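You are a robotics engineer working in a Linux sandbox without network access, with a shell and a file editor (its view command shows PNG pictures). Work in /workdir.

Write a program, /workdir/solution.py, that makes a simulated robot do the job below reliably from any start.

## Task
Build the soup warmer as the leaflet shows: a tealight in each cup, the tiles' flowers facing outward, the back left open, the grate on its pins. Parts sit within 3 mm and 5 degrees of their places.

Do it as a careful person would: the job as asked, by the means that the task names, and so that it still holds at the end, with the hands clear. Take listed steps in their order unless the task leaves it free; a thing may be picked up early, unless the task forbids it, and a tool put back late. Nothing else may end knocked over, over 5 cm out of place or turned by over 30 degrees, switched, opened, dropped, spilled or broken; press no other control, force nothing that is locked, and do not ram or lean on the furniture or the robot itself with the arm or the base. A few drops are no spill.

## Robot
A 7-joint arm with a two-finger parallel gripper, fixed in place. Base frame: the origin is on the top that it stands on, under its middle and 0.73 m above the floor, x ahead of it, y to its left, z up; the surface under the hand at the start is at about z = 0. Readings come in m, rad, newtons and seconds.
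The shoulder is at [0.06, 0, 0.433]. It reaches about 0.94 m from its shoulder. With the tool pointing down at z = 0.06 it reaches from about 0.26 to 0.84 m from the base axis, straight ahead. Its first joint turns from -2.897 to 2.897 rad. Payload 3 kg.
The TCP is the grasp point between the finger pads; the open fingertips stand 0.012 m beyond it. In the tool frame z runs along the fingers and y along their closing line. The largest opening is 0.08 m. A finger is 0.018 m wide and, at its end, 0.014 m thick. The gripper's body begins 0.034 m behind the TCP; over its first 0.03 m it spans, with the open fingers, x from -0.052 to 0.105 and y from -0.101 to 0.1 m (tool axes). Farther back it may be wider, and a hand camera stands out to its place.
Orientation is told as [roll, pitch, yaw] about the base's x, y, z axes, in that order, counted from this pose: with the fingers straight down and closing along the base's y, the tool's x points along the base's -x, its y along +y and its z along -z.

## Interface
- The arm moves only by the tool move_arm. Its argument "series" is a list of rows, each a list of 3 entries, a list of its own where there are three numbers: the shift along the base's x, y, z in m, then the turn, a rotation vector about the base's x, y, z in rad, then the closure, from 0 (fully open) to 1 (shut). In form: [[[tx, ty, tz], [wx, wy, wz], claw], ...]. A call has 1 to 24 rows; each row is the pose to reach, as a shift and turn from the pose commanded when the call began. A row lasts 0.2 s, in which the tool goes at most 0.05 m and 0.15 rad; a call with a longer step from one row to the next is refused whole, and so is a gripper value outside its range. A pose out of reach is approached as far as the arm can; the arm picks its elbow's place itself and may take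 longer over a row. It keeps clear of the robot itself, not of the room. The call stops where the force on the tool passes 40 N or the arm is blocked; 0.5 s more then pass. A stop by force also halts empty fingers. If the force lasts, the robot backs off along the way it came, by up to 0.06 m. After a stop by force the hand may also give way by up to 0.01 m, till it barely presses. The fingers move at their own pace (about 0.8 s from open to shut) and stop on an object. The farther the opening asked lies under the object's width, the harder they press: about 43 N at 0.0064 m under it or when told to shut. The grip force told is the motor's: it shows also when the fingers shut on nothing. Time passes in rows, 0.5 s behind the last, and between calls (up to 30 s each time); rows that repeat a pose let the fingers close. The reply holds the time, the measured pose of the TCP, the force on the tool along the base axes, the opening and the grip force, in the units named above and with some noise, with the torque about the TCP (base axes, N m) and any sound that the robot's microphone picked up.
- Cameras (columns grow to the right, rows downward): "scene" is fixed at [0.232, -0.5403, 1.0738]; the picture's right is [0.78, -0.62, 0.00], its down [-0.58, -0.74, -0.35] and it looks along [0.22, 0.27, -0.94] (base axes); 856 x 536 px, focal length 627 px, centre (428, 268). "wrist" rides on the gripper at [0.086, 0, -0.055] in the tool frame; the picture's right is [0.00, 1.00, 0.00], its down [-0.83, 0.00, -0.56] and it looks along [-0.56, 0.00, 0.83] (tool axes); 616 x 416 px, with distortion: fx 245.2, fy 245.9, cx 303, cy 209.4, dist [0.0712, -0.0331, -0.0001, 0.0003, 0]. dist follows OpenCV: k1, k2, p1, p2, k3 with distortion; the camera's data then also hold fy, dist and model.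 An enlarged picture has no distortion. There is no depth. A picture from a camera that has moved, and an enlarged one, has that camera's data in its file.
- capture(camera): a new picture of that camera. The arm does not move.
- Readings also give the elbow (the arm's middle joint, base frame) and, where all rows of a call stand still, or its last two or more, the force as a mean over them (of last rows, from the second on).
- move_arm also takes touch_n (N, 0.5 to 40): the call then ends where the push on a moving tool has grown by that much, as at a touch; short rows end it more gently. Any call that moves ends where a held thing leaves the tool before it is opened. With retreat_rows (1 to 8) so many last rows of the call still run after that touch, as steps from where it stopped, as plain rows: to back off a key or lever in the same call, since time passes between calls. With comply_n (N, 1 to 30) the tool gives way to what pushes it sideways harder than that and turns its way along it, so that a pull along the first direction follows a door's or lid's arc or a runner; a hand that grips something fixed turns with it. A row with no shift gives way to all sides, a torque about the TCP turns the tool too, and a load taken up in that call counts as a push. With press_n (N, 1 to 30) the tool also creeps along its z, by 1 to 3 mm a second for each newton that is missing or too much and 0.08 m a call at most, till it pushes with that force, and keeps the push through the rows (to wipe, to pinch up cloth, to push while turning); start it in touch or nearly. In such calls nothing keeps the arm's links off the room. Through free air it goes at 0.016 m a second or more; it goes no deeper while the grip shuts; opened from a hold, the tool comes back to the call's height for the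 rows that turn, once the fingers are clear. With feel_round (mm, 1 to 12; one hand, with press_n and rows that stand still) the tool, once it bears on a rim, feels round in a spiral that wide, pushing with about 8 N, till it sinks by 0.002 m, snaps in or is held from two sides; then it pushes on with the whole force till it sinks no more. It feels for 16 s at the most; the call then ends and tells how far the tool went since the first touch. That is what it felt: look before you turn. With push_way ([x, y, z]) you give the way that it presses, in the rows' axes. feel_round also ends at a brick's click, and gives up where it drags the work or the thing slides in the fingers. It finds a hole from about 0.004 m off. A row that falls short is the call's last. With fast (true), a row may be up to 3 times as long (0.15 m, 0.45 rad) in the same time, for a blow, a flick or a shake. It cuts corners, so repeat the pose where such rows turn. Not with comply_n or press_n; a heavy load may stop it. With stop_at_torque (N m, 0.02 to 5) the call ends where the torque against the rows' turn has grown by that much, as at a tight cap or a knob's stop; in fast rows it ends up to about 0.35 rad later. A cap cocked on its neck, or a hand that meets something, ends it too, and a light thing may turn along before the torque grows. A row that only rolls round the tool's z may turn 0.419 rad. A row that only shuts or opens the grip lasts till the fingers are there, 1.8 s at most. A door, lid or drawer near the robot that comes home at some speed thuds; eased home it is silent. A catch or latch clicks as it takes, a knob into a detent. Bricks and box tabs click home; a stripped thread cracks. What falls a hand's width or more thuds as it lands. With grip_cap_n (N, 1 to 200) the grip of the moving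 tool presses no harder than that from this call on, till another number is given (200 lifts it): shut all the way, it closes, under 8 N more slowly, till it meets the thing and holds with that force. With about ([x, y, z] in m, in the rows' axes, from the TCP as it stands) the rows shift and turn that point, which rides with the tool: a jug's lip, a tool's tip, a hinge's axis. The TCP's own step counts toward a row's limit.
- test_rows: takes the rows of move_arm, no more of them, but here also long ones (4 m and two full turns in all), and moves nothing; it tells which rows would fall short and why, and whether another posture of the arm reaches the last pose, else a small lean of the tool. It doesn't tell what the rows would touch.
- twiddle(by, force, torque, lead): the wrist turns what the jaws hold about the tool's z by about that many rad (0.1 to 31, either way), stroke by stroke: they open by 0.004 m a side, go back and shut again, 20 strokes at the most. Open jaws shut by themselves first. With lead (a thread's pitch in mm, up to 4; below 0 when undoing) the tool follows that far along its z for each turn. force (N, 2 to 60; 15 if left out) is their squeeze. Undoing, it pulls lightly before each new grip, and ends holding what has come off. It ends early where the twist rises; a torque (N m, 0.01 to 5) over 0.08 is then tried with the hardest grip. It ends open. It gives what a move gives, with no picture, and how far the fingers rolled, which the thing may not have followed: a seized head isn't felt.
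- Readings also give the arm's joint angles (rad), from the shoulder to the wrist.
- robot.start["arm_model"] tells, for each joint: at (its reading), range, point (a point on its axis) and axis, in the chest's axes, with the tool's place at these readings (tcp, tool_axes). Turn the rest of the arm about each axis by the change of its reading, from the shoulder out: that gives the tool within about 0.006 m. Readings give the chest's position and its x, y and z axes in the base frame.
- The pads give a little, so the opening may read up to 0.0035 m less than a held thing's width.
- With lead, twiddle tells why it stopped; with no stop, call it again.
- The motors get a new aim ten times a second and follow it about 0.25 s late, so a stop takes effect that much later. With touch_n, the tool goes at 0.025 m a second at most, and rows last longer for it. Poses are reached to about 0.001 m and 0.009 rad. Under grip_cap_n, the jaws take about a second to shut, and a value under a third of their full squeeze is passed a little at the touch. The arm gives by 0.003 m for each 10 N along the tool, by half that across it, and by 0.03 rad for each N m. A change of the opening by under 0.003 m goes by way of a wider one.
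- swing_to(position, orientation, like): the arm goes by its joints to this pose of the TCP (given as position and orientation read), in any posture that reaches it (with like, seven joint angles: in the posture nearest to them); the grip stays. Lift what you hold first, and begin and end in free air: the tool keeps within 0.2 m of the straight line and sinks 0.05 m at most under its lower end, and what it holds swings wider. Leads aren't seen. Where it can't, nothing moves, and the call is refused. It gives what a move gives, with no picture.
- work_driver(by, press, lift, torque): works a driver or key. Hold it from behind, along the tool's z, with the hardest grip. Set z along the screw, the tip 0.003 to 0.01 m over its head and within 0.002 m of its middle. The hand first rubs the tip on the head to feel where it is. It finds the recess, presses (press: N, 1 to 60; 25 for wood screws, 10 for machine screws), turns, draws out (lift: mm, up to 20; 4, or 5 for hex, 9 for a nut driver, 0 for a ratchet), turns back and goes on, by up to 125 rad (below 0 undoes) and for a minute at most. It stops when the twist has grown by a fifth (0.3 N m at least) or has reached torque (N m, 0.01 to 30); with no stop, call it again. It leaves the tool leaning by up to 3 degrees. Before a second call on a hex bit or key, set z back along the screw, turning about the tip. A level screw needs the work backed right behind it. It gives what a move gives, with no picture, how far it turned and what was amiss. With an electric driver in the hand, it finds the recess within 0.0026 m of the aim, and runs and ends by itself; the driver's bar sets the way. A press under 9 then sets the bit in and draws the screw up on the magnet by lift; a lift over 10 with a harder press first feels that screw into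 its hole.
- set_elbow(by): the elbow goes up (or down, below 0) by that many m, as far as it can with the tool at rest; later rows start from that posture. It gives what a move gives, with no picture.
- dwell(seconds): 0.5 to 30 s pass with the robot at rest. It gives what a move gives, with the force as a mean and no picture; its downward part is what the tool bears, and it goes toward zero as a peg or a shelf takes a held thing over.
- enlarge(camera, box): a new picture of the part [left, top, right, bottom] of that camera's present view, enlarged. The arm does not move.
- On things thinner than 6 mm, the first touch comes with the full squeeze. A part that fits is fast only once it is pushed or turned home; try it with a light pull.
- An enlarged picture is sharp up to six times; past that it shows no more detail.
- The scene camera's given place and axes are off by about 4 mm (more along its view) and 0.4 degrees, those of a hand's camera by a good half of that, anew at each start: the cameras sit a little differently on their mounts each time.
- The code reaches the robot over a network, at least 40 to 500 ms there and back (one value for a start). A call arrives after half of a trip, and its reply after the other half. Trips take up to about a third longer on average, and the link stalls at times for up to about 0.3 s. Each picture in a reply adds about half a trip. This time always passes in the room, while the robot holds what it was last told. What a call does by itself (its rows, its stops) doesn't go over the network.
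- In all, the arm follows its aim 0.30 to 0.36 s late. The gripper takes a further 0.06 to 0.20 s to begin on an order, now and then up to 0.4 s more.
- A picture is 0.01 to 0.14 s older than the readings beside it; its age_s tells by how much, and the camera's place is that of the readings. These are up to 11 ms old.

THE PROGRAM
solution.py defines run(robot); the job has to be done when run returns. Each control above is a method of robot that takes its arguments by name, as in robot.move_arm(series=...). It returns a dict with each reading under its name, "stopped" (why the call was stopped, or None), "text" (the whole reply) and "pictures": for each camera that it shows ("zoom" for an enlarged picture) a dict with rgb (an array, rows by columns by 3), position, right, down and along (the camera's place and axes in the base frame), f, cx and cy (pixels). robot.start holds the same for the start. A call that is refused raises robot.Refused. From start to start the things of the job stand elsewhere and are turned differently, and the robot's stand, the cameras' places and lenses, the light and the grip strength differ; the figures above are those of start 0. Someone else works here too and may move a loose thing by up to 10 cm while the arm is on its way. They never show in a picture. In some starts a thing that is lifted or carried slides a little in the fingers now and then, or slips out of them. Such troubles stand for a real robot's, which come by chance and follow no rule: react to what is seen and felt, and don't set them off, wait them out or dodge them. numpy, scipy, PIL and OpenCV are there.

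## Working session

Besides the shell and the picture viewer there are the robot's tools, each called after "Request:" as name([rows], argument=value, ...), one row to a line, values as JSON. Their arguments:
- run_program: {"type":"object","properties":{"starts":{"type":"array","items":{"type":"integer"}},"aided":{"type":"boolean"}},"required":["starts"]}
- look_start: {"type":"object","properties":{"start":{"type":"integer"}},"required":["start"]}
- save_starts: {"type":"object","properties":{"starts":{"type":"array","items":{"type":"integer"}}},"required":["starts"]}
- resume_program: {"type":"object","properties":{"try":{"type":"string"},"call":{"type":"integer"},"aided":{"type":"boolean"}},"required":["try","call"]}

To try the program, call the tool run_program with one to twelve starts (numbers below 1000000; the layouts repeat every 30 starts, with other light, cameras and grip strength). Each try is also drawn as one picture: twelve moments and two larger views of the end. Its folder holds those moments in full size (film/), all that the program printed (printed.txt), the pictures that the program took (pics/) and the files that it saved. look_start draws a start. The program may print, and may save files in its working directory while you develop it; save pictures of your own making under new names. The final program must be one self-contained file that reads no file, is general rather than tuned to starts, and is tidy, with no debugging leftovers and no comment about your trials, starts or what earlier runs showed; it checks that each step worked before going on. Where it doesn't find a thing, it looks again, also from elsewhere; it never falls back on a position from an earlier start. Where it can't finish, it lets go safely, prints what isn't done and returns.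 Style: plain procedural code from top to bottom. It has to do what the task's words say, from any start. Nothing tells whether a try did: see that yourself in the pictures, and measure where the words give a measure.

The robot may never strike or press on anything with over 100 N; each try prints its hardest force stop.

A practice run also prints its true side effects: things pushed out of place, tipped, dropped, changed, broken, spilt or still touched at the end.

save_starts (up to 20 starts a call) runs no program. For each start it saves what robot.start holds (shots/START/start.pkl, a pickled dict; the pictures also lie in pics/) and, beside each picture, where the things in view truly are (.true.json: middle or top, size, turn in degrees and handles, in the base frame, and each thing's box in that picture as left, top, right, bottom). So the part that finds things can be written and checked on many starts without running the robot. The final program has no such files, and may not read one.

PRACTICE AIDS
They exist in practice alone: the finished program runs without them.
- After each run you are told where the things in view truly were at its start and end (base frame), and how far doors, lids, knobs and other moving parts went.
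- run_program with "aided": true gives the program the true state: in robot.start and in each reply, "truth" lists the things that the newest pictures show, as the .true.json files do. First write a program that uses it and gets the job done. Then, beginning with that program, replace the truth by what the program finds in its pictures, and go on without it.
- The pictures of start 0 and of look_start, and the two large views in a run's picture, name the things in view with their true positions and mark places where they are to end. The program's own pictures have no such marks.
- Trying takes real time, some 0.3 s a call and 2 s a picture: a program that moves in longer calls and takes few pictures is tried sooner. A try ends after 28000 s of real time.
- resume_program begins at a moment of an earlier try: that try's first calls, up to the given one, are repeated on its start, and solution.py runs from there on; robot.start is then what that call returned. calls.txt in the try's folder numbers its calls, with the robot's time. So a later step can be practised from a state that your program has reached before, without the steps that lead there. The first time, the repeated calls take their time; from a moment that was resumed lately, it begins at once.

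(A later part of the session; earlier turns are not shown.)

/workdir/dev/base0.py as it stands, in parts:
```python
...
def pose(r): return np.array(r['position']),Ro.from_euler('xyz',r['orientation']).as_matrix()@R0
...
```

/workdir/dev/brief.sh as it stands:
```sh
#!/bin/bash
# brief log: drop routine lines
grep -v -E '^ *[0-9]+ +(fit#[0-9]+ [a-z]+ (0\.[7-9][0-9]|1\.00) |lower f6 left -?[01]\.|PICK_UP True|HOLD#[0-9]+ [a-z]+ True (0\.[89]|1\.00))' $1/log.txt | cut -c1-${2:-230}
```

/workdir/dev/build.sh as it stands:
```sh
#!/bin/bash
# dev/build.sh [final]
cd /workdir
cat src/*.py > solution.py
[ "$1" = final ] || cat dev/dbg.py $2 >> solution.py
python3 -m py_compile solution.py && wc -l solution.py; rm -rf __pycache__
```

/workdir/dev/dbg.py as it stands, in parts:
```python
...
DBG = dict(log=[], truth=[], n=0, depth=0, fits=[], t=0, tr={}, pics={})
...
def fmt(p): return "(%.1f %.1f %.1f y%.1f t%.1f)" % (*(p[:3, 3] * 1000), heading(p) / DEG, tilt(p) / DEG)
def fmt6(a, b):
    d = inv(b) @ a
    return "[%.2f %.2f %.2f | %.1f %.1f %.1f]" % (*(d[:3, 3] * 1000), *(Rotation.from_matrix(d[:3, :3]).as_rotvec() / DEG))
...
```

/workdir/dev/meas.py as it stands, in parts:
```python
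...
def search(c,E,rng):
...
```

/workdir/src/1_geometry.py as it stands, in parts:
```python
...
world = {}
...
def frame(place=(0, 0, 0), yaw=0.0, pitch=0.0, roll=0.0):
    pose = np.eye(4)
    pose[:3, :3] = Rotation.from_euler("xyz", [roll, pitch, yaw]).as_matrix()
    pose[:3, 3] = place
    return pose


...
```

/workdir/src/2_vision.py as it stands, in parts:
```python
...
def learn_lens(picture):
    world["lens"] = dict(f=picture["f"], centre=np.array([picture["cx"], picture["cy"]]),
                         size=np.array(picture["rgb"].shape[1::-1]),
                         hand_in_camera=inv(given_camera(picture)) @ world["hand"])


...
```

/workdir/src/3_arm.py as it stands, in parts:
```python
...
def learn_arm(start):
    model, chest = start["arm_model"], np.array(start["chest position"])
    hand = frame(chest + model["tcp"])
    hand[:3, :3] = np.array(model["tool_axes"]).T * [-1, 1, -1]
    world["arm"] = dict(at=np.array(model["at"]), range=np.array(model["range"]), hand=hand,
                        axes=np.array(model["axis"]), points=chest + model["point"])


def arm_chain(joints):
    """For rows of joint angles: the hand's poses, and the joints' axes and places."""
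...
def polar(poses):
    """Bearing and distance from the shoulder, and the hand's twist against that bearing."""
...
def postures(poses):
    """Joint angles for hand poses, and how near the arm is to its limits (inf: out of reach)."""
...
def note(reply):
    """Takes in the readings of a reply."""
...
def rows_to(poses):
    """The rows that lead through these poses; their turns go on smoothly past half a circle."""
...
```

```bash
cd /workdir && dev/brief.sh runs/010_start17
```

```text
  0  SURVEY
 27 mount [-0.61 -0.45 3.32 | -0.3 0.0 -0.3]
 27 parts 13 baE(-0.5 0.2 0.0 y0 t0) grE(-0.7 1.6 -1.0 y1 t0) poE(-0.7 1.4 -0.3 y0 t90) poE(-0.0 1.8 0.7 y-2 t0) poE(-0.4 1.1 -1.6 y1 t0) poE(-1.3 1.5 -0.8 y2 t0) cuE(1.6 2.3 -0.5 y0 t14) cuE(0.9 3.1 -1.1 y0 t0) tiE(-0.2 2.7 -0.6 
 28 CHOOSE cup cost 0.0 part (539.9 91.1 7.9 y0.0 t0.2) hand (539.9 91.2 17.4 y165.0 t0.2) -> (407.5 300.2 36.0 y-164.8 t0.0)  t54 [ 2.58 -1.07 -1.87  2.26 -1.22  1.11 -2.22]
 30   LOSE cup (539.9 91.1 7.9 y0.0 t0.2)
 30   DISCOVER cup [30] ['(527.9 1.3 8.4 y0.0 t0.2)E(-1.1 -0.7 -0.6 y0 t0)'] doubts []
 30  SIGHT False gap 55.2
 30 PICK_UP False gap 55.2
 31  TEST row 16, 17, 19, 20, 21, 22 (row 16: joint 3, 7 at its end (1 is at the shoulder); short by 0.059 m and 0.017 rad; another posture of the arm reaches the last po
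 32  TEST row 19, 20, 21 (row 19: joint 1, 7 at its end (1 is at the shoulder); short by 0.036 m and 0.087 rad; another posture of the arm reaches the last pose)
 33 CHOOSE cup cost 0.0 part (527.9 1.3 8.4 y0.0 t0.2) hand (527.9 1.3 17.9 y-60.0 t0.2) -> (351.5 300.1 36.0 y-14.8 t0.0)  t85 [ 2.17 -1.05 -2.13  2.24 -1.43  0.84 -1.81]
 44  lower f6 left 2.0 off [-0.07 -0.44] 0.4
 46   MOVE {'touch_n': 12} z35.2 F [0.4, 1.0, 0.9] T [0.0, 0.0, -0.02] gap 0.0438 stopped in row 8: touch
 46  lower f12 left 3.2 off [ 0.62 -0.07] 0.4
 48 SEAT cup 0
 49 CHOOSE cup cost 0.0 part (647.6 162.3 13.5 y0.1 t5.7) hand (647.3 161.4 23.0 y0.1 t5.7) -> (407.7 300.1 36.0 y30.2 t0.0)  t125 [ 2.47 -1.27 -1.96  2.46 -1.68  1.11  2.02]
 53 PICK_UP False gap 56.0
 54 CHOOSE cup cost 2.1 part (646.5 160.1 13.1 y-0.3 t14.1) hand (646.6 158.8 24.3 y89.9 t2.2) -> (406.3 300.4 37.6 y165.2 t12.0)  t134 [ 2.33 -1.5  -2.05  1.79 -1.45  0.93  0.89]
 64  lower f6 left 3.9 off [1.44 0.87] 0.3
 64 INSERT False gap 44.2
 70  lower f12 left 1.5 off [-0.36  0.05] 0.4
 72 SEAT cup 1
 73 CHOOSE tealight cost 0.0 part (444.0 162.3 7.4 y-0.0 t0.0) hand (444.0 162.3 18.4 y-30.0 t0.0) -> (407.4 300.2 49.5 y-14.9 t0.0)  t171 [ 2.53 -1.21 -1.98  2.39 -1.8   1.12 -1.08]
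 86   MOVE {'touch_n': 12} z47.3 F [0.4, -0.3, 0.9] T [0.03, -0.04, 0.0] gap 0.0367 stopped in row 10: touch
 86  lower f12 left 3.2 off [-0.14 -0.08] 0.3
 88 SEAT tealight 1
 89 CHOOSE tealight cost 0.3 part (681.8 284.7 15.7 y0.0 t0.1) hand (682.8 283.6 28.3 y-45.0 t12.0) -> (352.9 299.2 51.1 y-29.9 t12.0)  t207 [ 2.44 -1.32 -1.91  2.36 -1.62  1.16  1.88]
 99  lower f6 left 2.0 off [ 0.54 -1.25] 0.5
101   MOVE {'touch_n': 12} z49.4 F [-0.9, -1.2, 5.9] T [0.02, 0.06, 0.02] gap 0.0363 
101  lower f12 left 2.2 off [-1.2  -0.16] 0.2
103 SEAT tealight 0
104 CHOOSE post cost 0.0 part (816.0 153.8 37.7 y90.0 t0.2) hand (816.0 153.8 58.7 y0.0 t0.2) -> (444.9 235.4 68.5 y0.2 t0.0)  t236 [ 2.6  -0.92 -2.12  2.47 -1.2   0.63  2.  ]
107  SIGHT False gap 30.4
107 PICK_UP False gap 30.4
108  TEST row 3, 4, 5, 6, 7, 8, 9 (row 3: joint 1, 2 at its end (1 is at the shoulder); short by 0.038 m and 0.07 rad; another posture of the arm reaches the last pose)
109  TEST row 5, 6, 7, 8, 9, 10, 11, 12, 13, 14, 15, 16 (row 5: joint 1, 2 at its end (1 is at the shoulder); short by 0.034 m and 0.367 rad; another posture of the arm r
110  TEST row 4, 5, 6, 7, 8, 9 (row 4: joint 1, 2 at its end (1 is at the shoulder); short by 0.096 m and 0.209 rad; another posture of the arm reaches the last pose)
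111  TEST row 4, 5, 6, 7, 8, 9, 10, 11, 12, 13, 14, 15, 16 (row 4: joint 1, 2 at its end (1 is at the shoulder); short by 0.023 m and 0.244 rad; another posture of the ar
112  TEST row 9 (row 9: the arm would meet the robot's body; short by 0.028 m and 0.0 rad; another posture of the arm reaches the last pose)
113  TEST row 13 (row 13: the arm would meet the robot's body; short by 0.051 m and 0.0 rad; another posture of the arm reaches the last pose)
114  TEST row 9 (row 9: the arm would meet the robot's body; short by 0.051 m and 0.0 rad; another posture of the arm reaches the last pose)
115  TEST row 11, 13, 14 (row 11: the arm would meet the robot's body; short by 0.013 m and 0.0 rad; another posture of the arm reaches the last pose)
116  TEST row 7, 9, 10 (row 7: the arm would meet the robot's body; short by 0.008 m and 0.0 rad; another posture of the arm reaches the last pose)
117  TEST row 13 (row 13: the arm would meet the robot's body; short by 0.02 m and 0.0 rad; another posture of the arm reaches the last pose)
118  TEST row 4, 5, 6, 7, 8, 9 (row 4: joint 1, 2 at its end (1 is at the shoulder); short by 0.051 m and 0.105 rad; another posture of the arm reaches the last pose)
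119  TEST row 3, 4, 5, 6, 7, 8, 9, 10, 11, 12, 13, 14, 15, 16 (row 3: joint 1, 2 at its end (1 is at the shoulder); short by 0.006 m and 0.07 rad; another posture of the 
120  TEST row 3, 4, 5, 6, 7, 8, 9 (row 3: joint 1, 2 at its end (1 is at the shoulder); short by 0.038 m and 0.07 rad; another posture of the arm reaches the last pose)
121  TEST row 5, 6, 7, 8, 9, 10, 11, 12, 13, 14, 15, 16 (row 5: joint 1, 2 at its end (1 is at the shoulder); short by 0.034 m and 0.367 rad; another posture of the arm r
122  TEST row 4, 5, 6, 7, 8, 9 (row 4: joint 1, 2 at its end (1 is at the shoulder); short by 0.096 m and 0.209 rad; another posture of the arm reaches the last pose)
123  TEST row 4, 5, 6, 7, 8, 9, 10, 11, 12, 13, 14, 15, 16 (row 4: joint 1, 2 at its end (1 is at the shoulder); short by 0.023 m and 0.244 rad; another posture of the ar
124  TEST row 9 (row 9: the arm would meet the robot's body; short by 0.028 m and 0.0 rad; another posture of the arm reaches the last pose)
125  TEST row 9, 10 (row 9: the arm would meet the robot's body; short by 0.051 m and 0.0 rad; another posture of the arm reaches the last pose)
126  TEST row 11, 13, 14, 15, 16 (row 11: the arm would meet the robot's body; short by 0.013 m and 0.0 rad; another posture of the arm reaches the last pose)
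127  TEST row 7, 9, 10 (row 7: the arm would meet the robot's body; short by 0.008 m and 0.0 rad; another posture of the arm reaches the last pose)
128  TEST row 13, 14 (row 13: the arm would meet the robot's body; short by 0.051 m and 0.0 rad; another posture of the arm reaches the last pose)
129 CHOOSE post cost 1.2 part (267.6 147.1 35.4 y70.1 t0.2) hand (268.6 149.6 55.8 y70.1 t26.0) -> (560.6 44.2 56.9 y5.1 t26.0) SPOT t251 [ 2.85 -1.51 -2.09  0.91 -1.19  1.21  0.5 ]
135 SET_DOWN
138   MOVE {'touch_n': 4} z55.7 F [-0.3, 0.7, 0.0] T [0.03, 0.07, -0.03] gap 0.0198 stopped in row 19: touch
138  lower f4 left 15.5 off [-1.2 -1.8] 0.1
140  TEST row 5, 6, 7, 8, 9, 10 (row 5: joint 1, 2 at its end (1 is at the shoulder); short by 0.05 m and 0.122 rad; another posture of the arm reaches the last pose)
141  TEST row 7, 8, 9, 10, 11, 12 (row 7: joint 1, 2 at its end (1 is at the shoulder); short by 0.015 m and 0.07 rad; another posture of the arm reaches the last pose)
142  TEST row 5, 6, 7, 8, 9, 10 (row 5: joint 1, 2 at its end (1 is at the shoulder); short by 0.026 m and 0.07 rad; another posture of the arm reaches the last pose)
143  TEST row 8, 9, 10, 11, 12 (row 8: joint 1, 2 at its end (1 is at the shoulder); short by 0.066 m and 0.314 rad; another posture of the arm reaches the last pose)
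144  TEST row 6, 7, 8, 9, 10 (row 6: joint 1, 2 at its end (1 is at the shoulder); short by 0.085 m and 0.175 rad; another posture of the arm reaches the last pose)
145  TEST row 8, 9, 10, 11, 12 (row 8: joint 1, 2 at its end (1 is at the shoulder); short by 0.051 m and 0.227 rad; another posture of the arm reaches the last pose)
146  TEST row 5, 6, 7, 8, 9, 10 (row 5: joint 1, 2 at its end (1 is at the shoulder); short by 0.05 m and 0.122 rad; another posture of the arm reaches the last pose)
147  TEST row 7, 8, 9, 10, 11, 12 (row 7: joint 1, 2 at its end (1 is at the shoulder); short by 0.015 m and 0.07 rad; another posture of the arm reaches the last pose)
148 CHOOSE post cost 2.1 part (815.6 152.0 37.3 y92.4 t0.3) hand (815.5 152.0 58.3 y-87.6 t0.3) -> (444.5 365.4 68.6 y0.2 t0.0)  t320 [ 2.23 -1.04 -2.03  2.2  -1.58  1.31 -0.46]
154   MOVE {'touch_n': 6} z97.0 F [-0.3, 0.3, 0.5] T [-0.03, 0.01, -0.01] gap 0.0308 out of reach, approached as far as the arm can: row 2 (row 2: joint 1, 7 at its end (1 is at the shoulder); short by 0.004 m and 0.017 rad)
154  lower f6 left 40.3 off [ 1.65 -0.59] 0.6
155 PICK_UP False gap 30.8
156  TEST row 4, 5, 6, 7, 8, 9, 10, 11, 12 (row 4: joint 1, 2 at its end (1 is at the shoulder); short by 0.023 m and 0.14 rad; another posture of the arm reaches the las
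157  TEST row 6, 7, 8, 9, 10, 11, 12, 13, 14, 15, 16, 17, 18, 19, 20 (row 6: joint 1, 2 at its end (1 is at the shoulder); short by 0.022 m and 0.332 rad; another posture
158  TEST row 4, 5, 6, 7, 8, 9, 10, 11, 12 (row 4: joint 1, 2 at its end (1 is at the shoulder); short by 0.009 m and 0.052 rad; another posture of the arm reaches the la
159  TEST row 5, 6, 7, 8, 9, 10, 11, 12, 13, 14, 15, 16, 17, 18, 19, 20 (row 5: joint 1, 2 at its end (1 is at the shoulder); short by 0.011 m and 0.175 rad; another post
160  TEST row 5, 6, 7, 8, 9, 10, 11, 12 (row 5: joint 1, 2 at its end (1 is at the shoulder); short by 0.033 m and 0.209 rad; another posture of the arm reaches the last 
161  TEST row 4, 5, 6, 7, 8, 9, 10, 11, 12, 13, 14, 15, 16, 17, 18, 19, 20, 21, 22 (row 4: joint 1, 2 at its end (1 is at the shoulder); short by 0.018 m and 0.244 rad; a
162  TEST row 4, 5, 6, 7, 8, 9, 10, 11, 12 (row 4: joint 1, 2 at its end (1 is at the shoulder); short by 0.017 m and 0.105 rad; another posture of the arm reaches the la
163  TEST row 6, 7, 8, 9, 10, 11, 12, 13, 14, 15, 16, 17, 18, 19, 20 (row 6: joint 1, 2 at its end (1 is at the shoulder); short by 0.02 m and 0.297 rad; another posture 
164  TEST row 4, 5, 6, 7, 8, 9, 10, 11, 12 (row 4: joint 1, 2 at its end (1 is at the shoulder); short by 0.009 m and 0.052 rad; another posture of the arm reaches the la
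165 CHOOSE post cost 2.1 part (558.9 42.8 36.5 y95.0 t0.1) hand (558.3 42.8 57.5 y-175.0 t6.1) -> (444.2 235.4 68.5 y-179.8 t6.0)  t346 [ 2.85 -1.39 -2.16  0.99 -1.06  1.21  2.06]
179   MOVE {'touch_n': 12} z66.5 F [0.3, -1.5, 6.1] T [-0.03, -0.07, -0.02] gap 0.0198 
179  lower f12 left 1.9 off [ 0.52 -0.74] 0.4
181 SEAT post 1
182  TEST row 7, 8, 9, 10, 11, 12, 13 (row 7: joint 1, 2 at its end (1 is at the shoulder); short by 0.024 m and 0.157 rad; another posture of the arm reaches the last po
183  TEST row 4, 5, 6, 7, 8, 9, 10 (row 4: joint 1, 2 at its end (1 is at the shoulder); short by 0.055 m and 0.105 rad; another posture of the arm reaches the last pose)
184  TEST row 7, 8, 9, 10, 11, 12, 13 (row 7: joint 1, 2 at its end (1 is at the shoulder); short by 0.007 m and 0.035 rad; another posture of the arm reaches the last po
185  TEST row 4, 5, 6, 7, 8, 9, 10 (row 4: joint 1, 2 at its end (1 is at the shoulder); short by 0.041 m and 0.087 rad; another posture of the arm reaches the last pose)
186  TEST row 8, 9, 10, 11, 12, 13 (row 8: joint 1, 2 at its end (1 is at the shoulder); short by 0.03 m and 0.209 rad; another posture of the arm reaches the last pose)
187  TEST row 4, 5, 6, 7, 8, 9, 10 (row 4: joint 1, 2 at its end (1 is at the shoulder); short by 0.023 m and 0.052 rad; another posture of the arm reaches the last pose)
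188  TEST row 7, 8, 9, 10, 11, 12, 13 (row 7: joint 1, 2 at its end (1 is at the shoulder); short by 0.024 m and 0.157 rad; another posture of the arm reaches the last po
189  TEST row 4, 5, 6, 7, 8, 9, 10 (row 4: joint 1, 2 at its end (1 is at the shoulder); short by 0.055 m and 0.105 rad; another posture of the arm reaches the last pose)
190  TEST row 7, 8, 9, 10, 11, 12, 13 (row 7: joint 1, 2 at its end (1 is at the shoulder); short by 0.007 m and 0.035 rad; another posture of the arm reaches the last po
191  TEST row 4, 5, 6, 7, 8, 9, 10 (row 4: joint 1, 2 at its end (1 is at the shoulder); short by 0.041 m and 0.087 rad; another posture of the arm reaches the last pose)
192  TEST row 8, 9, 10, 11, 12, 13 (row 8: joint 1, 2 at its end (1 is at the shoulder); short by 0.029 m and 0.192 rad; another posture of the arm reaches the last pose)
193  TEST row 4, 5, 6, 7, 8, 9, 10 (row 4: joint 1, 2 at its end (1 is at the shoulder); short by 0.023 m and 0.052 rad; another posture of the arm reaches the last pose)
194  TEST row 7, 8, 9, 10, 11, 12, 13 (row 7: joint 1, 2 at its end (1 is at the shoulder); short by 0.024 m and 0.157 rad; another posture of the arm reaches the last po
195  TEST row 4, 5, 6, 7, 8 (row 4: joint 1, 2 at its end (1 is at the shoulder); short by 0.055 m and 0.105 rad; another posture of the arm reaches the last pose)
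196  TEST row 7, 8, 9, 10, 11, 12, 13 (row 7: joint 1, 2 at its end (1 is at the shoulder); short by 0.007 m and 0.035 rad; another posture of the arm reaches the last po
197  TEST row 4, 5, 6, 7, 8 (row 4: joint 1, 2 at its end (1 is at the shoulder); short by 0.041 m and 0.087 rad; another posture of the arm reaches the last pose)
198  TEST row 8, 9, 10, 11, 12, 13 (row 8: joint 1, 2 at its end (1 is at the shoulder); short by 0.03 m and 0.209 rad; another posture of the arm reaches the last pose)
199  TEST row 4, 5, 6, 7, 8 (row 4: joint 1, 2 at its end (1 is at the shoulder); short by 0.023 m and 0.052 rad; another posture of the arm reaches the last pose)
200  TEST row 7, 8, 9, 10, 11, 12, 13 (row 7: joint 1, 2 at its end (1 is at the shoulder); short by 0.024 m and 0.157 rad; another posture of the arm reaches the last po
201  TEST row 4, 5, 6, 7, 8 (row 4: joint 1, 2 at its end (1 is at the shoulder); short by 0.055 m and 0.105 rad; another posture of the arm reaches the last pose)
202  TEST row 7, 8, 9, 10, 11, 12, 13 (row 7: joint 1, 2 at its end (1 is at the shoulder); short by 0.007 m and 0.035 rad; another posture of the arm reaches the last po
203  TEST row 4, 5, 6, 7, 8 (row 4: joint 1, 2 at its end (1 is at the shoulder); short by 0.041 m and 0.087 rad; another posture of the arm reaches the last pose)
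204  TEST row 8, 9, 10, 11, 12, 13 (row 8: joint 1, 2 at its end (1 is at the shoulder); short by 0.029 m and 0.192 rad; another posture of the arm reaches the last pose)
205  TEST row 4, 5, 6, 7, 8 (row 4: joint 1, 2 at its end (1 is at the shoulder); short by 0.023 m and 0.052 rad; another posture of the arm reaches the last pose)
205 CHOOSE post None t393 [ 2.27 -1.18 -1.92  2.44 -1.67  1.05 -1.6 ]
205 SURVEY
220  TEST row 2, 3, 4, 5, 6, 7, 8, 9, 10 (row 2: joint 1 at its end (1 is at the shoulder); short by 0.027 m and 0.105 rad; another posture of the arm reaches the last po
221  TEST row 4, 5, 6, 7, 8, 9, 10, 11, 12, 13 (row 4: joint 1 at its end (1 is at the shoulder); short by 0.006 m and 0.035 rad; another posture of the arm reaches the l
222  TEST row 2, 3, 4, 5, 6, 7, 8, 9, 10 (row 2: joint 1 at its end (1 is at the shoulder); short by 0.017 m and 0.07 rad; another posture of the arm reaches the last pos
223  TEST row 4, 5, 6, 7, 8, 9, 10, 11, 12, 13 (row 4: joint 1 at its end (1 is at the shoulder); short by 0.005 m and 0.017 rad; another posture of the arm reaches the l
224  TEST row 3, 4, 5, 6, 7, 8, 9, 10 (row 3: joint 1 at its end (1 is at the shoulder); short by 0.021 m and 0.07 rad; another posture of the arm reaches the last pose)
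225  TEST row 6, 7, 8, 9, 10, 11, 12 (row 6: joint 1, 2 at its end (1 is at the shoulder); short by 0.062 m and 0.244 rad; another posture of the arm reaches the last pos
226  TEST row 2, 3, 4, 5, 6, 7, 8, 9 (row 2: joint 1 at its end (1 is at the shoulder); short by 0.039 m and 0.14 rad; another posture of the arm reaches the last pose)
227  TEST row 4, 5, 6, 7, 8, 9, 10, 11, 12, 13 (row 4: joint 1 at its end (1 is at the shoulder); short by 0.006 m and 0.035 rad; another posture of the arm reaches the l
228  TEST row 2, 3, 4, 5, 6, 7, 8, 9 (row 2: joint 1 at its end (1 is at the shoulder); short by 0.025 m and 0.105 rad; another posture of the arm reaches the last pose)
229  TEST row 5, 6, 7, 8, 9, 10, 11, 12, 13 (row 5: joint 1 at its end (1 is at the shoulder); short by 0.073 m and 0.297 rad; another posture of the arm reaches the last
230  TEST row 3, 4, 5, 6, 7, 8, 9, 10 (row 3: joint 1 at its end (1 is at the shoulder); short by 0.019 m and 0.052 rad; another posture of the arm reaches the last pose)
231  TEST row 5, 6, 7, 8, 9, 10, 11, 12 (row 5: joint 1, 2 at its end (1 is at the shoulder); short by 0.012 m and 0.052 rad; another posture of the arm reaches the last 
232  TEST row 2, 3, 4, 5, 6, 7, 8, 9, 10 (row 2: joint 1 at its end (1 is at the shoulder); short by 0.027 m and 0.105 rad; another posture of the arm reaches the last po
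233  TEST row 4, 5, 6, 7, 8, 9, 10, 11 (row 4: joint 1 at its end (1 is at the shoulder); short by 0.006 m and 0.035 rad; another posture of the arm reaches the last pose
234  TEST row 2, 3, 4, 5, 6, 7, 8, 9, 10 (row 2: joint 1 at its end (1 is at the shoulder); short by 0.017 m and 0.07 rad; another posture of the arm reaches the last pos
235  TEST row 4, 5, 6, 7, 8, 9, 10, 11 (row 4: joint 1 at its end (1 is at the shoulder); short by 0.005 m and 0.017 rad; another posture of the arm reaches the last pose
236  TEST row 3, 4, 5, 6, 7, 8, 9, 10 (row 3: joint 1 at its end (1 is at the shoulder); short by 0.021 m and 0.07 rad; another posture of the arm reaches the last pose)
237  TEST row 6, 7, 8, 9, 10, 11 (row 6: joint 1, 2 at its end (1 is at the shoulder); short by 0.062 m and 0.244 rad; another posture of the arm reaches the last pose)
238  TEST row 2, 3, 4, 5, 6, 7, 8, 9 (row 2: joint 1 at its end (1 is at the shoulder); short by 0.039 m and 0.14 rad; another posture of the arm reaches the last pose)
239  TEST row 4, 5, 6, 7, 8, 9, 10, 11 (row 4: joint 1 at its end (1 is at the shoulder); short by 0.006 m and 0.035 rad; another posture of the arm reaches the last pose
240  TEST row 2, 3, 4, 5, 6, 7, 8, 9 (row 2: joint 1 at its end (1 is at the shoulder); short by 0.025 m and 0.105 rad; another posture of the arm reaches the last pose)
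241  TEST row 5, 6, 7, 8, 9, 10, 11 (row 5: joint 1 at its end (1 is at the shoulder); short by 0.073 m and 0.297 rad; another posture of the arm reaches the last pose)
242  TEST row 3, 4, 5, 6, 7, 8, 9, 10 (row 3: joint 1 at its end (1 is at the shoulder); short by 0.019 m and 0.052 rad; another posture of the arm reaches the last pose)
243  TEST row 5, 6, 7, 8, 9, 10, 11 (row 5: joint 1, 2 at its end (1 is at the shoulder); short by 0.012 m and 0.052 rad; another posture of the arm reaches the last pose
243 CHOOSE post None t449 [ 2.81 -0.81 -1.48  1.93 -0.97  1.65 -0.53]
243 SURVEY
258  TEST row 5, 6, 7, 8, 9, 10 (row 5: joint 1 at its end (1 is at the shoulder); short by 0.077 m and 0.227 rad; another posture of the arm reaches the last pose)
259  TEST row 10, 11, 12, 13, 14, 15, 16, 17, 18 (row 10: joint 1, 2 at its end (1 is at the shoulder); short by 0.032 m and 0.297 rad; another posture of the arm reaches
260  TEST row 5, 6, 7, 8, 9, 10 (row 5: joint 1, 2 at its end (1 is at the shoulder); short by 0.024 m and 0.07 rad; another posture of the arm reaches the last pose)
261  TEST row 10, 11, 12, 13, 14, 15, 16, 17, 18 (row 10: joint 1, 2 at its end (1 is at the shoulder); short by 0.031 m and 0.279 rad; another posture of the arm reaches
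262  TEST row 6, 7, 8, 9, 10 (row 6: joint 1, 2 at its end (1 is at the shoulder); short by 0.065 m and 0.279 rad; another posture of the arm reaches the last pose)
263  TEST row 10, 11, 12, 13, 14, 15, 16, 17 (row 10: joint 1, 2 at its end (1 is at the shoulder); short by 0.033 m and 0.279 rad; another posture of the arm reaches the
264  TEST row 5, 6, 7, 8, 9, 10 (row 5: joint 1, 2 at its end (1 is at the shoulder); short by 0.073 m and 0.209 rad; another posture of the arm reaches the last pose)
265  TEST row 10, 11, 12, 13, 14, 15, 16, 17, 18 (row 10: joint 1, 2 at its end (1 is at the shoulder); short by 0.026 m and 0.244 rad; another posture of the arm reaches
266  TEST row 5, 6, 7, 8, 9, 10 (row 5: joint 1, 2 at its end (1 is at the shoulder); short by 0.022 m and 0.07 rad; another posture of the arm reaches the last pose)
267  TEST row 10, 11, 12, 13, 14, 15, 16, 17, 18 (row 10: joint 1, 2 at its end (1 is at the shoulder); short by 0.026 m and 0.244 rad; another posture of the arm reaches
268  TEST row 6, 7, 8, 9, 10 (row 6: joint 1, 2 at its end (1 is at the shoulder); short by 0.065 m and 0.279 rad; another posture of the arm reaches the last pose)
269  TEST row 10, 11, 12, 13, 14, 15, 16, 17 (row 10: joint 1, 2 at its end (1 is at the shoulder); short by 0.025 m and 0.244 rad; another posture of the arm reaches the
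270  TEST row 5, 6, 7, 8, 9, 10 (row 5: joint 1 at its end (1 is at the shoulder); short by 0.077 m and 0.227 rad; another posture of the arm reaches the last pose)
271  TEST row 11, 12, 13, 14, 15, 16, 17, 18 (row 11: joint 1, 2 at its end (1 is at the shoulder); short by 0.026 m and 0.244 rad; another posture of the arm reaches the
272  TEST row 5, 6, 7, 8, 9, 10 (row 5: joint 1, 2 at its end (1 is at the shoulder); short by 0.024 m and 0.07 rad; another posture of the arm reaches the last pose)
273  TEST row 11, 12, 13, 14, 15, 16, 17, 18 (row 11: joint 1, 2 at its end (1 is at the shoulder); short by 0.03 m and 0.262 rad; another posture of the arm reaches the 
274  TEST row 6, 7, 8, 9, 10 (row 6: joint 1, 2 at its end (1 is at the shoulder); short by 0.065 m and 0.279 rad; another posture of the arm reaches the last pose)
275  TEST row 10, 11, 12, 13, 14, 15, 16, 17 (row 10: joint 1, 2 at its end (1 is at the shoulder); short by 0.033 m and 0.279 rad; another posture of the arm reaches the
276  TEST row 5, 6, 7, 8, 9, 10 (row 5: joint 1, 2 at its end (1 is at the shoulder); short by 0.073 m and 0.209 rad; another posture of the arm reaches the last pose)
277  TEST row 11, 12, 13, 14, 15, 16, 17, 18 (row 11: joint 1, 2 at its end (1 is at the shoulder); short by 0.026 m and 0.244 rad; another posture of the arm reaches the
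278  TEST row 5, 6, 7, 8, 9, 10 (row 5: joint 1, 2 at its end (1 is at the shoulder); short by 0.022 m and 0.07 rad; another posture of the arm reaches the last pose)
279  TEST row 11, 12, 13, 14, 15, 16, 17, 18 (row 11: joint 1, 2 at its end (1 is at the shoulder); short by 0.025 m and 0.244 rad; another posture of the arm reaches the
280  TEST row 6, 7, 8, 9, 10 (row 6: joint 1, 2 at its end (1 is at the shoulder); short by 0.065 m and 0.279 rad; another posture of the arm reaches the last pose)
281  TEST row 10, 11, 12, 13, 14, 15, 16, 17 (row 10: joint 1, 2 at its end (1 is at the shoulder); short by 0.025 m and 0.244 rad; another posture of the arm reaches the
281 CHOOSE post None t508 [ 2.06 -0.95 -1.47  1.93 -0.65  1.45  1.5 ]
281 SURVEY
297  TEST row 4, 5, 6, 7, 8, 9 (row 4: joint 1 at its end (1 is at the shoulder); short by 0.049 m and 0.052 rad; another posture of the arm reaches the last pose)
298  TEST row 7, 8, 9, 10, 11, 12, 13, 14, 15, 16, 17, 18 (row 7: joint 1 at its end (1 is at the shoulder); short by 0.012 m and 0.087 rad; another posture of the arm re
299  TEST row 4, 5, 6, 7, 8, 9 (row 4: joint 1, 2 at its end (1 is at the shoulder); short by 0.014 m and 0.017 rad; another posture of the arm reaches the last pose)
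300  TEST row 7, 8, 9, 10, 11, 12, 13, 14, 15, 16, 17 (row 7: joint 1 at its end (1 is at the shoulder); short by 0.025 m and 0.192 rad; another posture of the arm reache
301  TEST row 5, 6, 7, 8, 9 (row 5: joint 1, 2 at its end (1 is at the shoulder); short by 0.059 m and 0.105 rad; another posture of the arm reaches the last pose)
302  TEST row 6, 7, 8, 9, 10, 11, 12, 13, 14, 15, 16 (row 6: joint 1 at its end (1 is at the shoulder); short by 0.004 m and 0.035 rad; another posture of the arm reaches
303  TEST row 4, 5, 6, 7, 8, 9 (row 4: joint 1 at its end (1 is at the shoulder); short by 0.046 m and 0.052 rad; another posture of the arm reaches the last pose)
304  TEST row 7, 8, 9, 10, 11, 12, 13, 14, 15, 16, 17 (row 7: joint 1 at its end (1 is at the shoulder); short by 0.012 m and 0.087 rad; another posture of the arm reache
305  TEST row 4, 5, 6, 7, 8, 9 (row 4: joint 1 at its end (1 is at the shoulder); short by 0.016 m and 0.017 rad; another posture of the arm reaches the last pose)
306  TEST row 7, 8, 9, 10, 11, 12, 13, 14, 15, 16, 17 (row 7: joint 1 at its end (1 is at the shoulder); short by 0.022 m and 0.175 rad; another posture of the arm reache
307  TEST row 5, 6, 7, 8, 9 (row 5: joint 1, 2 at its end (1 is at the shoulder); short by 0.063 m and 0.105 rad; another posture of the arm reaches the last pose)
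308  TEST row 6, 7, 8, 9, 10, 11, 12, 13, 14, 15, 16 (row 6: joint 1 at its end (1 is at the shoulder); short by 0.003 m and 0.017 rad; another posture of the arm reaches
309  TEST row 4, 5, 6, 7, 8, 9 (row 4: joint 1 at its end (1 is at the shoulder); short by 0.049 m and 0.052 rad; another posture of the arm reaches the last pose)
310  TEST row 7, 8, 9, 10, 11, 12, 13, 14, 15 (row 7: joint 1 at its end (1 is at the shoulder); short by 0.012 m and 0.087 rad; another posture of the arm reaches the la
311  TEST row 4, 5, 6, 7, 8, 9 (row 4: joint 1, 2 at its end (1 is at the shoulder); short by 0.014 m and 0.017 rad; another posture of the arm reaches the last pose)
312  TEST row 7, 8, 9, 10, 11, 12, 13, 14, 15 (row 7: joint 1 at its end (1 is at the shoulder); short by 0.025 m and 0.192 rad; another posture of the arm reaches the la
313  TEST row 5, 6, 7, 8, 9 (row 5: joint 1, 2 at its end (1 is at the shoulder); short by 0.059 m and 0.105 rad; another posture of the arm reaches the last pose)
314  TEST row 6, 7, 8, 9, 10, 11, 12, 13, 14, 15 (row 6: joint 1 at its end (1 is at the shoulder); short by 0.004 m and 0.035 rad; another posture of the arm reaches the
315  TEST row 4, 5, 6, 7, 8, 9 (row 4: joint 1 at its end (1 is at the shoulder); short by 0.046 m and 0.052 rad; another posture of the arm reaches the last pose)
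316  TEST row 7, 8, 9, 10, 11, 12, 13, 14, 15 (row 7: joint 1 at its end (1 is at the shoulder); short by 0.012 m and 0.087 rad; another posture of the arm reaches the la
317  TEST row 4, 5, 6, 7, 8, 9 (row 4: joint 1 at its end (1 is at the shoulder); short by 0.016 m and 0.017 rad; another posture of the arm reaches the last pose)
318  TEST row 7, 8, 9, 10, 11, 12, 13, 14, 15 (row 7: joint 1 at its end (1 is at the shoulder); short by 0.022 m and 0.175 rad; another posture of the arm reaches the la
319  TEST row 5, 6, 7, 8, 9 (row 5: joint 1, 2 at its end (1 is at the shoulder); short by 0.063 m and 0.105 rad; another posture of the arm reaches the last pose)
320  TEST row 6, 7, 8, 9, 10, 11, 12, 13, 14, 15 (row 6: joint 1 at its end (1 is at the shoulder); short by 0.003 m and 0.017 rad; another posture of the arm reaches the
320 CHOOSE post None t568 [ 2.51 -1.08 -1.41  1.84 -0.94  1.74  0.67]
321 END cpu 213 t 600
```

```bash
cd /workdir && sed -i 's/(fit#\[0-9\]+ \[a-z\]+ (0/(TEST|fit#[0-9]+ [a-z]+ (0/' dev/brief.sh && cat dev/brief.sh
cat > dev/e4.py <<'E'

def run(robot):
    import pickle
    world.update(robot=robot, parts=[], lost=[], held=None, hold=None, claw=0.0, mount=np.eye(4))
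    note(robot.start); learn_arm(robot.start); learn_lens(robot.start["pictures"]["wrist"])
    out = []; L = []; t = [0]
    def swing(pose):
        q, c = postures(pose[None])
        try:
            r = note(robot.swing_to(position=pose[:3, 3].tolist(), orientation=Rotation.from_matrix(pose[:3, :3]).as_euler("xyz").tolist(), like=q[0].tolist()))
        except robot.Refused as e:
            L.append("REFUSED %s %s %s" % (fmt(pose), q[0], str(e)[:300])); return False
        L.append("swing %s dt %.1f dq %s err %s qmove %.2f %s" % (fmt(pose), r["t"] - t[0], np.array(r["joint angles"]) - q[0], fmt6(world["hand"], pose), np.abs(np.array(r["joint angles"]) - DBG.get("q", robot.start["joint angles"])).max(), r["text"] if not L else r["stopped"]))
        t[0] = r["t"]; DBG["q"] = np.array(r["joint angles"]); return True
    def pol(b, r, z, tw, lean=0): return frame((0.06 + r * np.cos(b), r * np.sin(b), z), b + tw, lean)
    for a in [(-1, .45, .4, 0), (1.5, .3, .42, 0, .45), (0, .3, .42, 0, .45), (-.8, .75, .35, 1), (.8, .75, .35, -1), (-.8, .75, .35, -1), (0, .4, .35, 3.2), (0, .4, .35, -1.7), (0, .41, .35, -1.7), (0, .45, .35, -1.7), (0, .45, .35, 0)]:
        swing(pol(*a))
    r = robot.set_elbow(by=-0.05); L.append("elbow %s %s %s" % (r["t"] - t[0], r["joint angles"], r["elbow"])); t[0] = r["t"]
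    r = robot.set_elbow(by=0.3); L.append("elbow %s %s %s" % (r["t"] - t[0], r["joint angles"], r["elbow"])); t[0] = r["t"]
    for b in (0, -0.7):
        for tw in (-1.5, -0.75, 0, 0.8, 1.57, 2.4, 3.14):
            if not swing(pol(b, .42, .25, tw)): continue
            for z in (0.03, 0.12, 0.25):
                for lean in (-0.6, -0.3, 0, 0.3, 0.6):
                    poses = [pol(b, r, z, tw, lean) for r in np.linspace(0.33, 0.10, 24)]
                    rep = robot.test_rows(series=rows_to(poses))
                    out.append((poses, rep.get("would fall short")))
    pickle.dump((out, world["arm"]), open("self.pkl", "wb"))
    open("log.txt", "w").write("\n".join(L))
E
dev/build.sh debug dev/e4.py
```

```text
#!/bin/bash
# brief log: drop routine lines
grep -v -E '^ *[0-9]+ +(TEST|fit#[0-9]+ [a-z]+ (0\.[7-9][0-9]|1\.00) |lower f6 left -?[01]\.|PICK_UP True|HOLD#[0-9]+ [a-z]+ True (0\.[89]|1\.00))' $1/log.txt | cut -c1-${2:-230}
1610 solution.py
```

Request:
run_program(starts=[0], aided=true)

```text
start 0: the program ran to its end; ended at 111 s after 237 calls; force stops 0; side effects: none; picture: runs/011_start0/film.png
truly, at the start (base frame, m): warmer base middle [0.477, -0.13, 0.011], turned -45.0 degrees; candle cup middle [0.602, -0.354, 0.017], turned -176.0 degrees; tealight middle [0.612, -0.265, 0.016], turned -45.0 degrees; candle cup middle [0.633, -0.51, 0.009], turned 130.0 degrees; tealight middle [0.708, -0.355, 0.016], turned 165.0 degrees; grooved post middle [0.469, -0.279, 0.01], turned -172.0 degrees; grooved post middle [0.559, -0.451, 0.037], turned -88.0 degrees; grooved post middle [0.228, -0.088, 0.037], turned 88.0 degrees; grooved post middle [0.29, -0.13, 0.037], turned -95.0 degrees; flowered tile middle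 [0.711, -0.285, 0.033], turned -45.0 degrees; flowered tile middle [0.744, -0.253, 0.033], turned -45.0 degrees; flowered tile middle [0.776, -0.22, 0.033], turned -45.0 degrees; pot grate middle [0.336, 0.103, 0.021], turned -45.0 degrees
truly, at the end (base frame, m): warmer base middle [0.477, -0.13, 0.011], turned -45.0 degrees; candle cup middle [0.602, -0.354, 0.017], turned -176.0 degrees; tealight middle [0.612, -0.265, 0.016], turned -45.0 degrees; candle cup middle [0.633, -0.51, 0.009], turned 130.0 degrees; tealight middle [0.708, -0.355, 0.016], turned 165.0 degrees; grooved post middle [0.469, -0.279, 0.01], turned -172.0 degrees; grooved post middle [0.559, -0.451, 0.037], turned -88.0 degrees; grooved post middle [0.228, -0.088, 0.037], turned 88.0 degrees; grooved post middle [0.29, -0.13, 0.037], turned -95.0 degrees; flowered tile middle [0.711, -0.285, 0.033], turned -45.0 degrees; flowered tile middle [0.744, -0.253, 0.033], turned -45.0 degrees; flowered tile middle [0.776, -0.22, 0.033], turned -45.0 degrees; pot grate middle [0.336, 0.103, 0.021], turned -45.0 degrees; parts board middle [0.686, -0.311, 0.011], turned -45.0 degrees; parts board middle [0.298, 0.078, 0.011], turned -45.0 degrees
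```

```bash
cd /workdir && cat runs/011_start0/log.txt | cut -c1-420
```

```text
swing (303.1 -378.7 400.0 y-57.3 t0.0) dt 2.5 dq [-0.06  0.    0.05 -0.    0.02  0.01 -0.01] err [-0.26 -0.11 0.50 | 0.1 0.2 -0.1] qmove 1.13 t: 2.5
position: [0.3029, -0.3785, 0.4005]
orientation: [0.002, 0.003, -1.002]
force: [0.3, -1.0, 0.0]
torque: [0.0, -0.01, 0.03]
finger_gap: 0.08
grip_force: 0.1
joint angles: [-1.056, -0.255, 0.054, 2.433, 0.019, 0.967, -0.014]
elbow: [0.0636, 0.0026, 0.7605]
chest position: [0.0, -0.0001, 0.4328]
chest axes: [[1.0, 0.0, 0.0], [0.0, 1.0, 0.0], [0.0, 0.0, 1.0]]
swing (81.2 299.2 420.0 y85.9 t25.8) dt 5.0 dq [-0.03  0.    0.03 -0.    0.01  0.   -0.01] err [-0.08 -0.07 0.52 | -0.1 0.1 0.1] qmove 2.53 None
swing (360.0 0.0 420.0 y-0.0 t25.8) dt 3.4 dq [ 0.  0. -0. -0. -0.  0.  0.] err [0.14 -0.20 0.18 | 0.0 0.2 0.0] qmove 1.47 None
swing (582.5 -538.0 350.0 y11.5 t0.0) dt 3.1 dq [ 0.03  0.   -0.04 -0.    0.03 -0.   -0.01] err [-0.07 -0.17 -0.80 | -0.0 0.1 0.1] qmove 1.33 None
swing (582.5 538.0 350.0 y-11.5 t0.0) dt 3.7 dq [-0.   -0.    0.01  0.   -0.   -0.    0.  ] err [-0.54 0.49 0.10 | 0.0 0.0 -0.0] qmove 2.01 None
swing (582.5 -538.0 350.0 y-103.1 t0.0) dt 3.7 dq [-0.   -0.    0.    0.    0.   -0.01 -0.  ] err [0.45 -0.23 0.30 | 0.2 -0.0 -0.1] qmove 1.60 None
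swing (460.0 0.0 350.0 y-176.7 t0.0) dt 6.7 dq [ 0.05  0.   -0.05 -0.   -0.02  0.01  0.02] err [-0.60 -0.06 0.70 | -0.2 -0.1 -0.3] qmove 4.18 None
swing (460.0 0.0 350.0 y-97.4 t0.0) dt 7.5 dq [-0.03  0.    0.03 -0.    0.01 -0.   -0.01] err [-0.19 -0.12 -0.40 | 0.0 -0.2 0.3] qmove 4.87 None
swing (470.0 0.0 350.0 y-97.4 t0.0) dt 1.0 dq [-0.03  0.    0.03 -0.    0.01  0.   -0.01] err [-0.11 0.09 -0.20 | 0.0 -0.3 0.3] qmove 0.03 None
swing (510.0 0.0 350.0 y-97.4 t0.0) dt 1.2 dq [-0.03  0.    0.04 -0.    0.    0.   -0.01] err [-0.25 -0.44 -0.20 | -0.1 -0.3 0.3] qmove 0.12 None
swing (510.0 0.0 350.0 y-0.0 t0.0) dt 3.3 dq [ 0.04  0.   -0.04  0.   -0.01 -0.    0.01] err [0.00 0.20 -0.40 | 0.1 -0.1 -0.2] qmove 1.69 None
elbow 2.6000000000000014 [1.297, -0.586, -1.26, 2.459, -0.677, 1.0, 0.499] [0.093, -0.1731, 0.7109]
elbow 1.6999999999999957 [0.75, -0.244, -0.749, 2.496, -0.22, 0.836, 0.162] [0.0838, -0.0509, 0.7544]
swing (480.0 0.0 250.0 y-85.9 t0.0) dt 2.8 dq [ 0.15  0.   -0.15  0.   -0.   -0.    0.  ] err [0.49 -0.14 -0.30 | 0.1 0.2 -0.2] qmove 1.50 None
swing (480.0 0.0 250.0 y-43.0 t0.0) dt 4.2 dq [ 0.16  0.   -0.16  0.    0.   -0.   -0.01] err [-0.15 -0.14 -0.40 | 0.2 0.2 0.3] qmove 0.76 None
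swing (480.0 0.0 250.0 y-0.0 t0.0) dt 4.2 dq [ 0.17  0.   -0.17  0.   -0.   -0.    0.  ] err [-0.10 -0.40 -0.50 | 0.2 -0.0 -0.1] qmove 0.74 None
swing (480.0 0.0 250.0 y45.8 t0.0) dt 4.4 dq [ 0.18  0.   -0.19  0.   -0.01 -0.    0.01] err [-0.42 0.01 -0.50 | -0.0 -0.1 -0.1] qmove 0.79 None
swing (480.0 0.0 250.0 y90.0 t0.0) dt 4.2 dq [ 0.2   0.   -0.2   0.   -0.01 -0.    0.  ] err [-0.00 0.30 -0.50 | 0.0 -0.1 0.2] qmove 0.77 None
swing (480.0 0.0 250.0 y137.5 t0.0) dt 4.4 dq [ 0.21  0.   -0.21  0.   -0.01  0.    0.  ] err [0.17 0.56 -0.10 | 0.0 -0.2 0.1] qmove 0.83 None
swing (480.0 0.0 250.0 y179.9 t0.0) dt 4.2 dq [ 0.22  0.   -0.23 -0.   -0.01  0.    0.01] err [0.20 -0.50 -0.20 | -0.1 -0.1 0.1] qmove 0.74 None
swing (381.2 -270.6 250.0 y-126.1 t0.0) dt 9.4 dq [ 0.1   0.   -0.11  0.   -0.   -0.01 -0.  ] err [0.51 0.20 -0.10 | 0.2 0.0 0.2] qmove 4.63 None
swing (381.2 -270.6 250.0 y-83.1 t0.0) dt 4.2 dq [ 0.13  0.   -0.13  0.   -0.02 -0.    0.01] err [0.04 0.06 -0.20 | -0.1 -0.2 0.1] qmove 0.74 None
swing (381.2 -270.6 250.0 y-40.1 t0.0) dt 4.1 dq [ 0.15  0.   -0.16  0.   -0.01 -0.01  0.01] err [0.03 -0.40 -0.30 | 0.0 -0.2 -0.0] qmove 0.75 None
swing (381.2 -270.6 250.0 y5.7 t0.0) dt 4.3 dq [ 0.18  0.   -0.18  0.   -0.   -0.    0.  ] err [-0.45 -0.18 -0.60 | 0.1 -0.1 -0.1] qmove 0.81 None
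swing (381.2 -270.6 250.0 y49.8 t0.0) dt 4.2 dq [ 0.21 -0.   -0.21 -0.   -0.01  0.01  0.  ] err [-0.31 0.17 0.30 | 0.2 -0.2 0.1] qmove 0.77 None
swing (381.2 -270.6 250.0 y97.4 t0.0) dt 4.3 dq [ 0.23  0.   -0.24 -0.   -0.02  0.01  0.01] err [0.33 0.40 0.40 | 0.1 -0.2 -0.2] qmove 0.82 None
swing (381.2 -270.6 250.0 y139.8 t0.0) dt 4.2 dq [ 0.26  0.   -0.26 -0.   -0.02  0.01  0.01] err [-0.35 0.00 0.10 | 0.1 -0.2 0.1] qmove 0.74 None
```

```bash
cd /workdir && python3 - <<'E'
exec(open('dev/lib.py').read())
import re
out,arm=pickle.load(open('runs/011_start0/self.pkl','rb')); world['arm']=arm
print(arm['range'].T, arm['points']*1000)
from collections import Counter
C=Counter(); R=[]
for poses,txt in out:
    poses=np.array(poses); q,c=postures(poses)
    mine=np.argmax(~np.isfinite(c)) if (~np.isfinite(c)).any() else 24
    if txt is None: k=24; why='ok'
    else:
        m=re.search(r'\(row (\d+): ([^;]*)',str(txt)); k=int(m.group(1))-1; why=m.group(2)
    C[why[:40]]+=1
    b,r,tw=polar(poses[0]); lean=np.arctan2(-poses[0][2,0],poses[0][2,2])
    if k<mine:
        H,ax,pts=arm_chain(q[k:k+1])
        R.append((why[:12],b,tw,poses[0][2,3],lean,polar(poses[k])[1],mine-k,q[k],pts[0]))
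print(C,len(R))
np.set_printoptions(precision=2)
for w,b,tw,z,lean,r,d,q,p in R:
    if b>-.1: print(w,'tw%.1f z%.2f l%.1f r%.2f d%d'%(tw,z,lean,r,d),'q4 %.2f q2 %.2f'%(q[3],q[1]),'wrist r%.3f z%.2f'%(np.hypot(p[5][0]-.06,p[5][1]),p[5][2]))
E
```

```text
[[-2.9 -1.7 -2.9  0.1 -2.9 -0.6 -3.6]
 [ 2.9  1.7  2.9  3.   2.9  3.1  2.1]] [[  60.    -0.1  432.8]
 [  60.    -0.1  432.8]
 [  72.   -24.6  747.7]
 [ 106.5  -99.3  740.5]
 [ 227.2 -362.3  475. ]
 [ 227.2 -362.3  475. ]
 [ 263.8 -442.3  368. ]]
Counter({"the arm would meet the robot's body": 128, 'joint 4 at its end (1 is at the shoulder': 40, 'joint 2, 4 at its end (1 is at the shoul': 16, 'joint 5 at its end (1 is at the shoulder': 8, 'joint 4, 7 at its end (1 is at the shoul': 7, 'joint 4, 6 at its end (1 is at the shoul': 6, 'joint 6 at its end (1 is at the shoulder': 3, 'joint 4, 5 at its end (1 is at the shoul': 2}) 37
the arm woul tw-1.5 z0.03 l0.3 r0.18 d1 q4 3.01 q2 0.88 wrist r0.115 z0.24
the arm woul tw-1.5 z0.03 l0.6 r0.18 d9 q4 2.81 q2 0.91 wrist r0.218 z0.25
the arm woul tw-1.5 z0.12 l0.3 r0.19 d1 q4 3.01 q2 0.17 wrist r0.202 z0.34
the arm woul tw-1.5 z0.12 l0.6 r0.19 d1 q4 3.00 q2 0.19 wrist r0.204 z0.34
the arm woul tw-0.8 z0.03 l0.6 r0.14 d5 q4 2.92 q2 0.70 wrist r0.169 z0.25
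the arm woul tw-0.0 z0.03 l0.3 r0.17 d3 q4 2.98 q2 0.67 wrist r0.147 z0.25
the arm woul tw-0.0 z0.03 l0.6 r0.14 d5 q4 2.89 q2 0.64 wrist r0.184 z0.25
the arm woul tw0.8 z0.03 l0.6 r0.14 d5 q4 2.93 q2 0.70 wrist r0.168 z0.25
the arm woul tw1.6 z0.03 l0.3 r0.19 d1 q4 3.00 q2 0.88 wrist r0.120 z0.24
the arm woul tw1.6 z0.03 l0.6 r0.18 d9 q4 2.76 q2 0.74 wrist r0.236 z0.24
the arm woul tw1.6 z0.12 l-0.6 r0.19 d1 q4 3.01 q2 0.19 wrist r0.202 z0.34
the arm woul tw1.6 z0.12 l-0.3 r0.19 d1 q4 3.01 q2 0.17 wrist r0.203 z0.34
the arm woul tw1.6 z0.12 l0.3 r0.21 d3 q4 2.97 q2 0.18 wrist r0.216 z0.34
the arm woul tw1.6 z0.12 l0.6 r0.19 d1 q4 3.01 q2 0.19 wrist r0.202 z0.34
the arm woul tw2.4 z0.03 l-0.6 r0.14 d5 q4 2.92 q2 0.69 wrist r0.170 z0.25
the arm woul tw3.1 z0.03 l-0.6 r0.10 d1 q4 2.98 q2 0.69 wrist r0.144 z0.25
```

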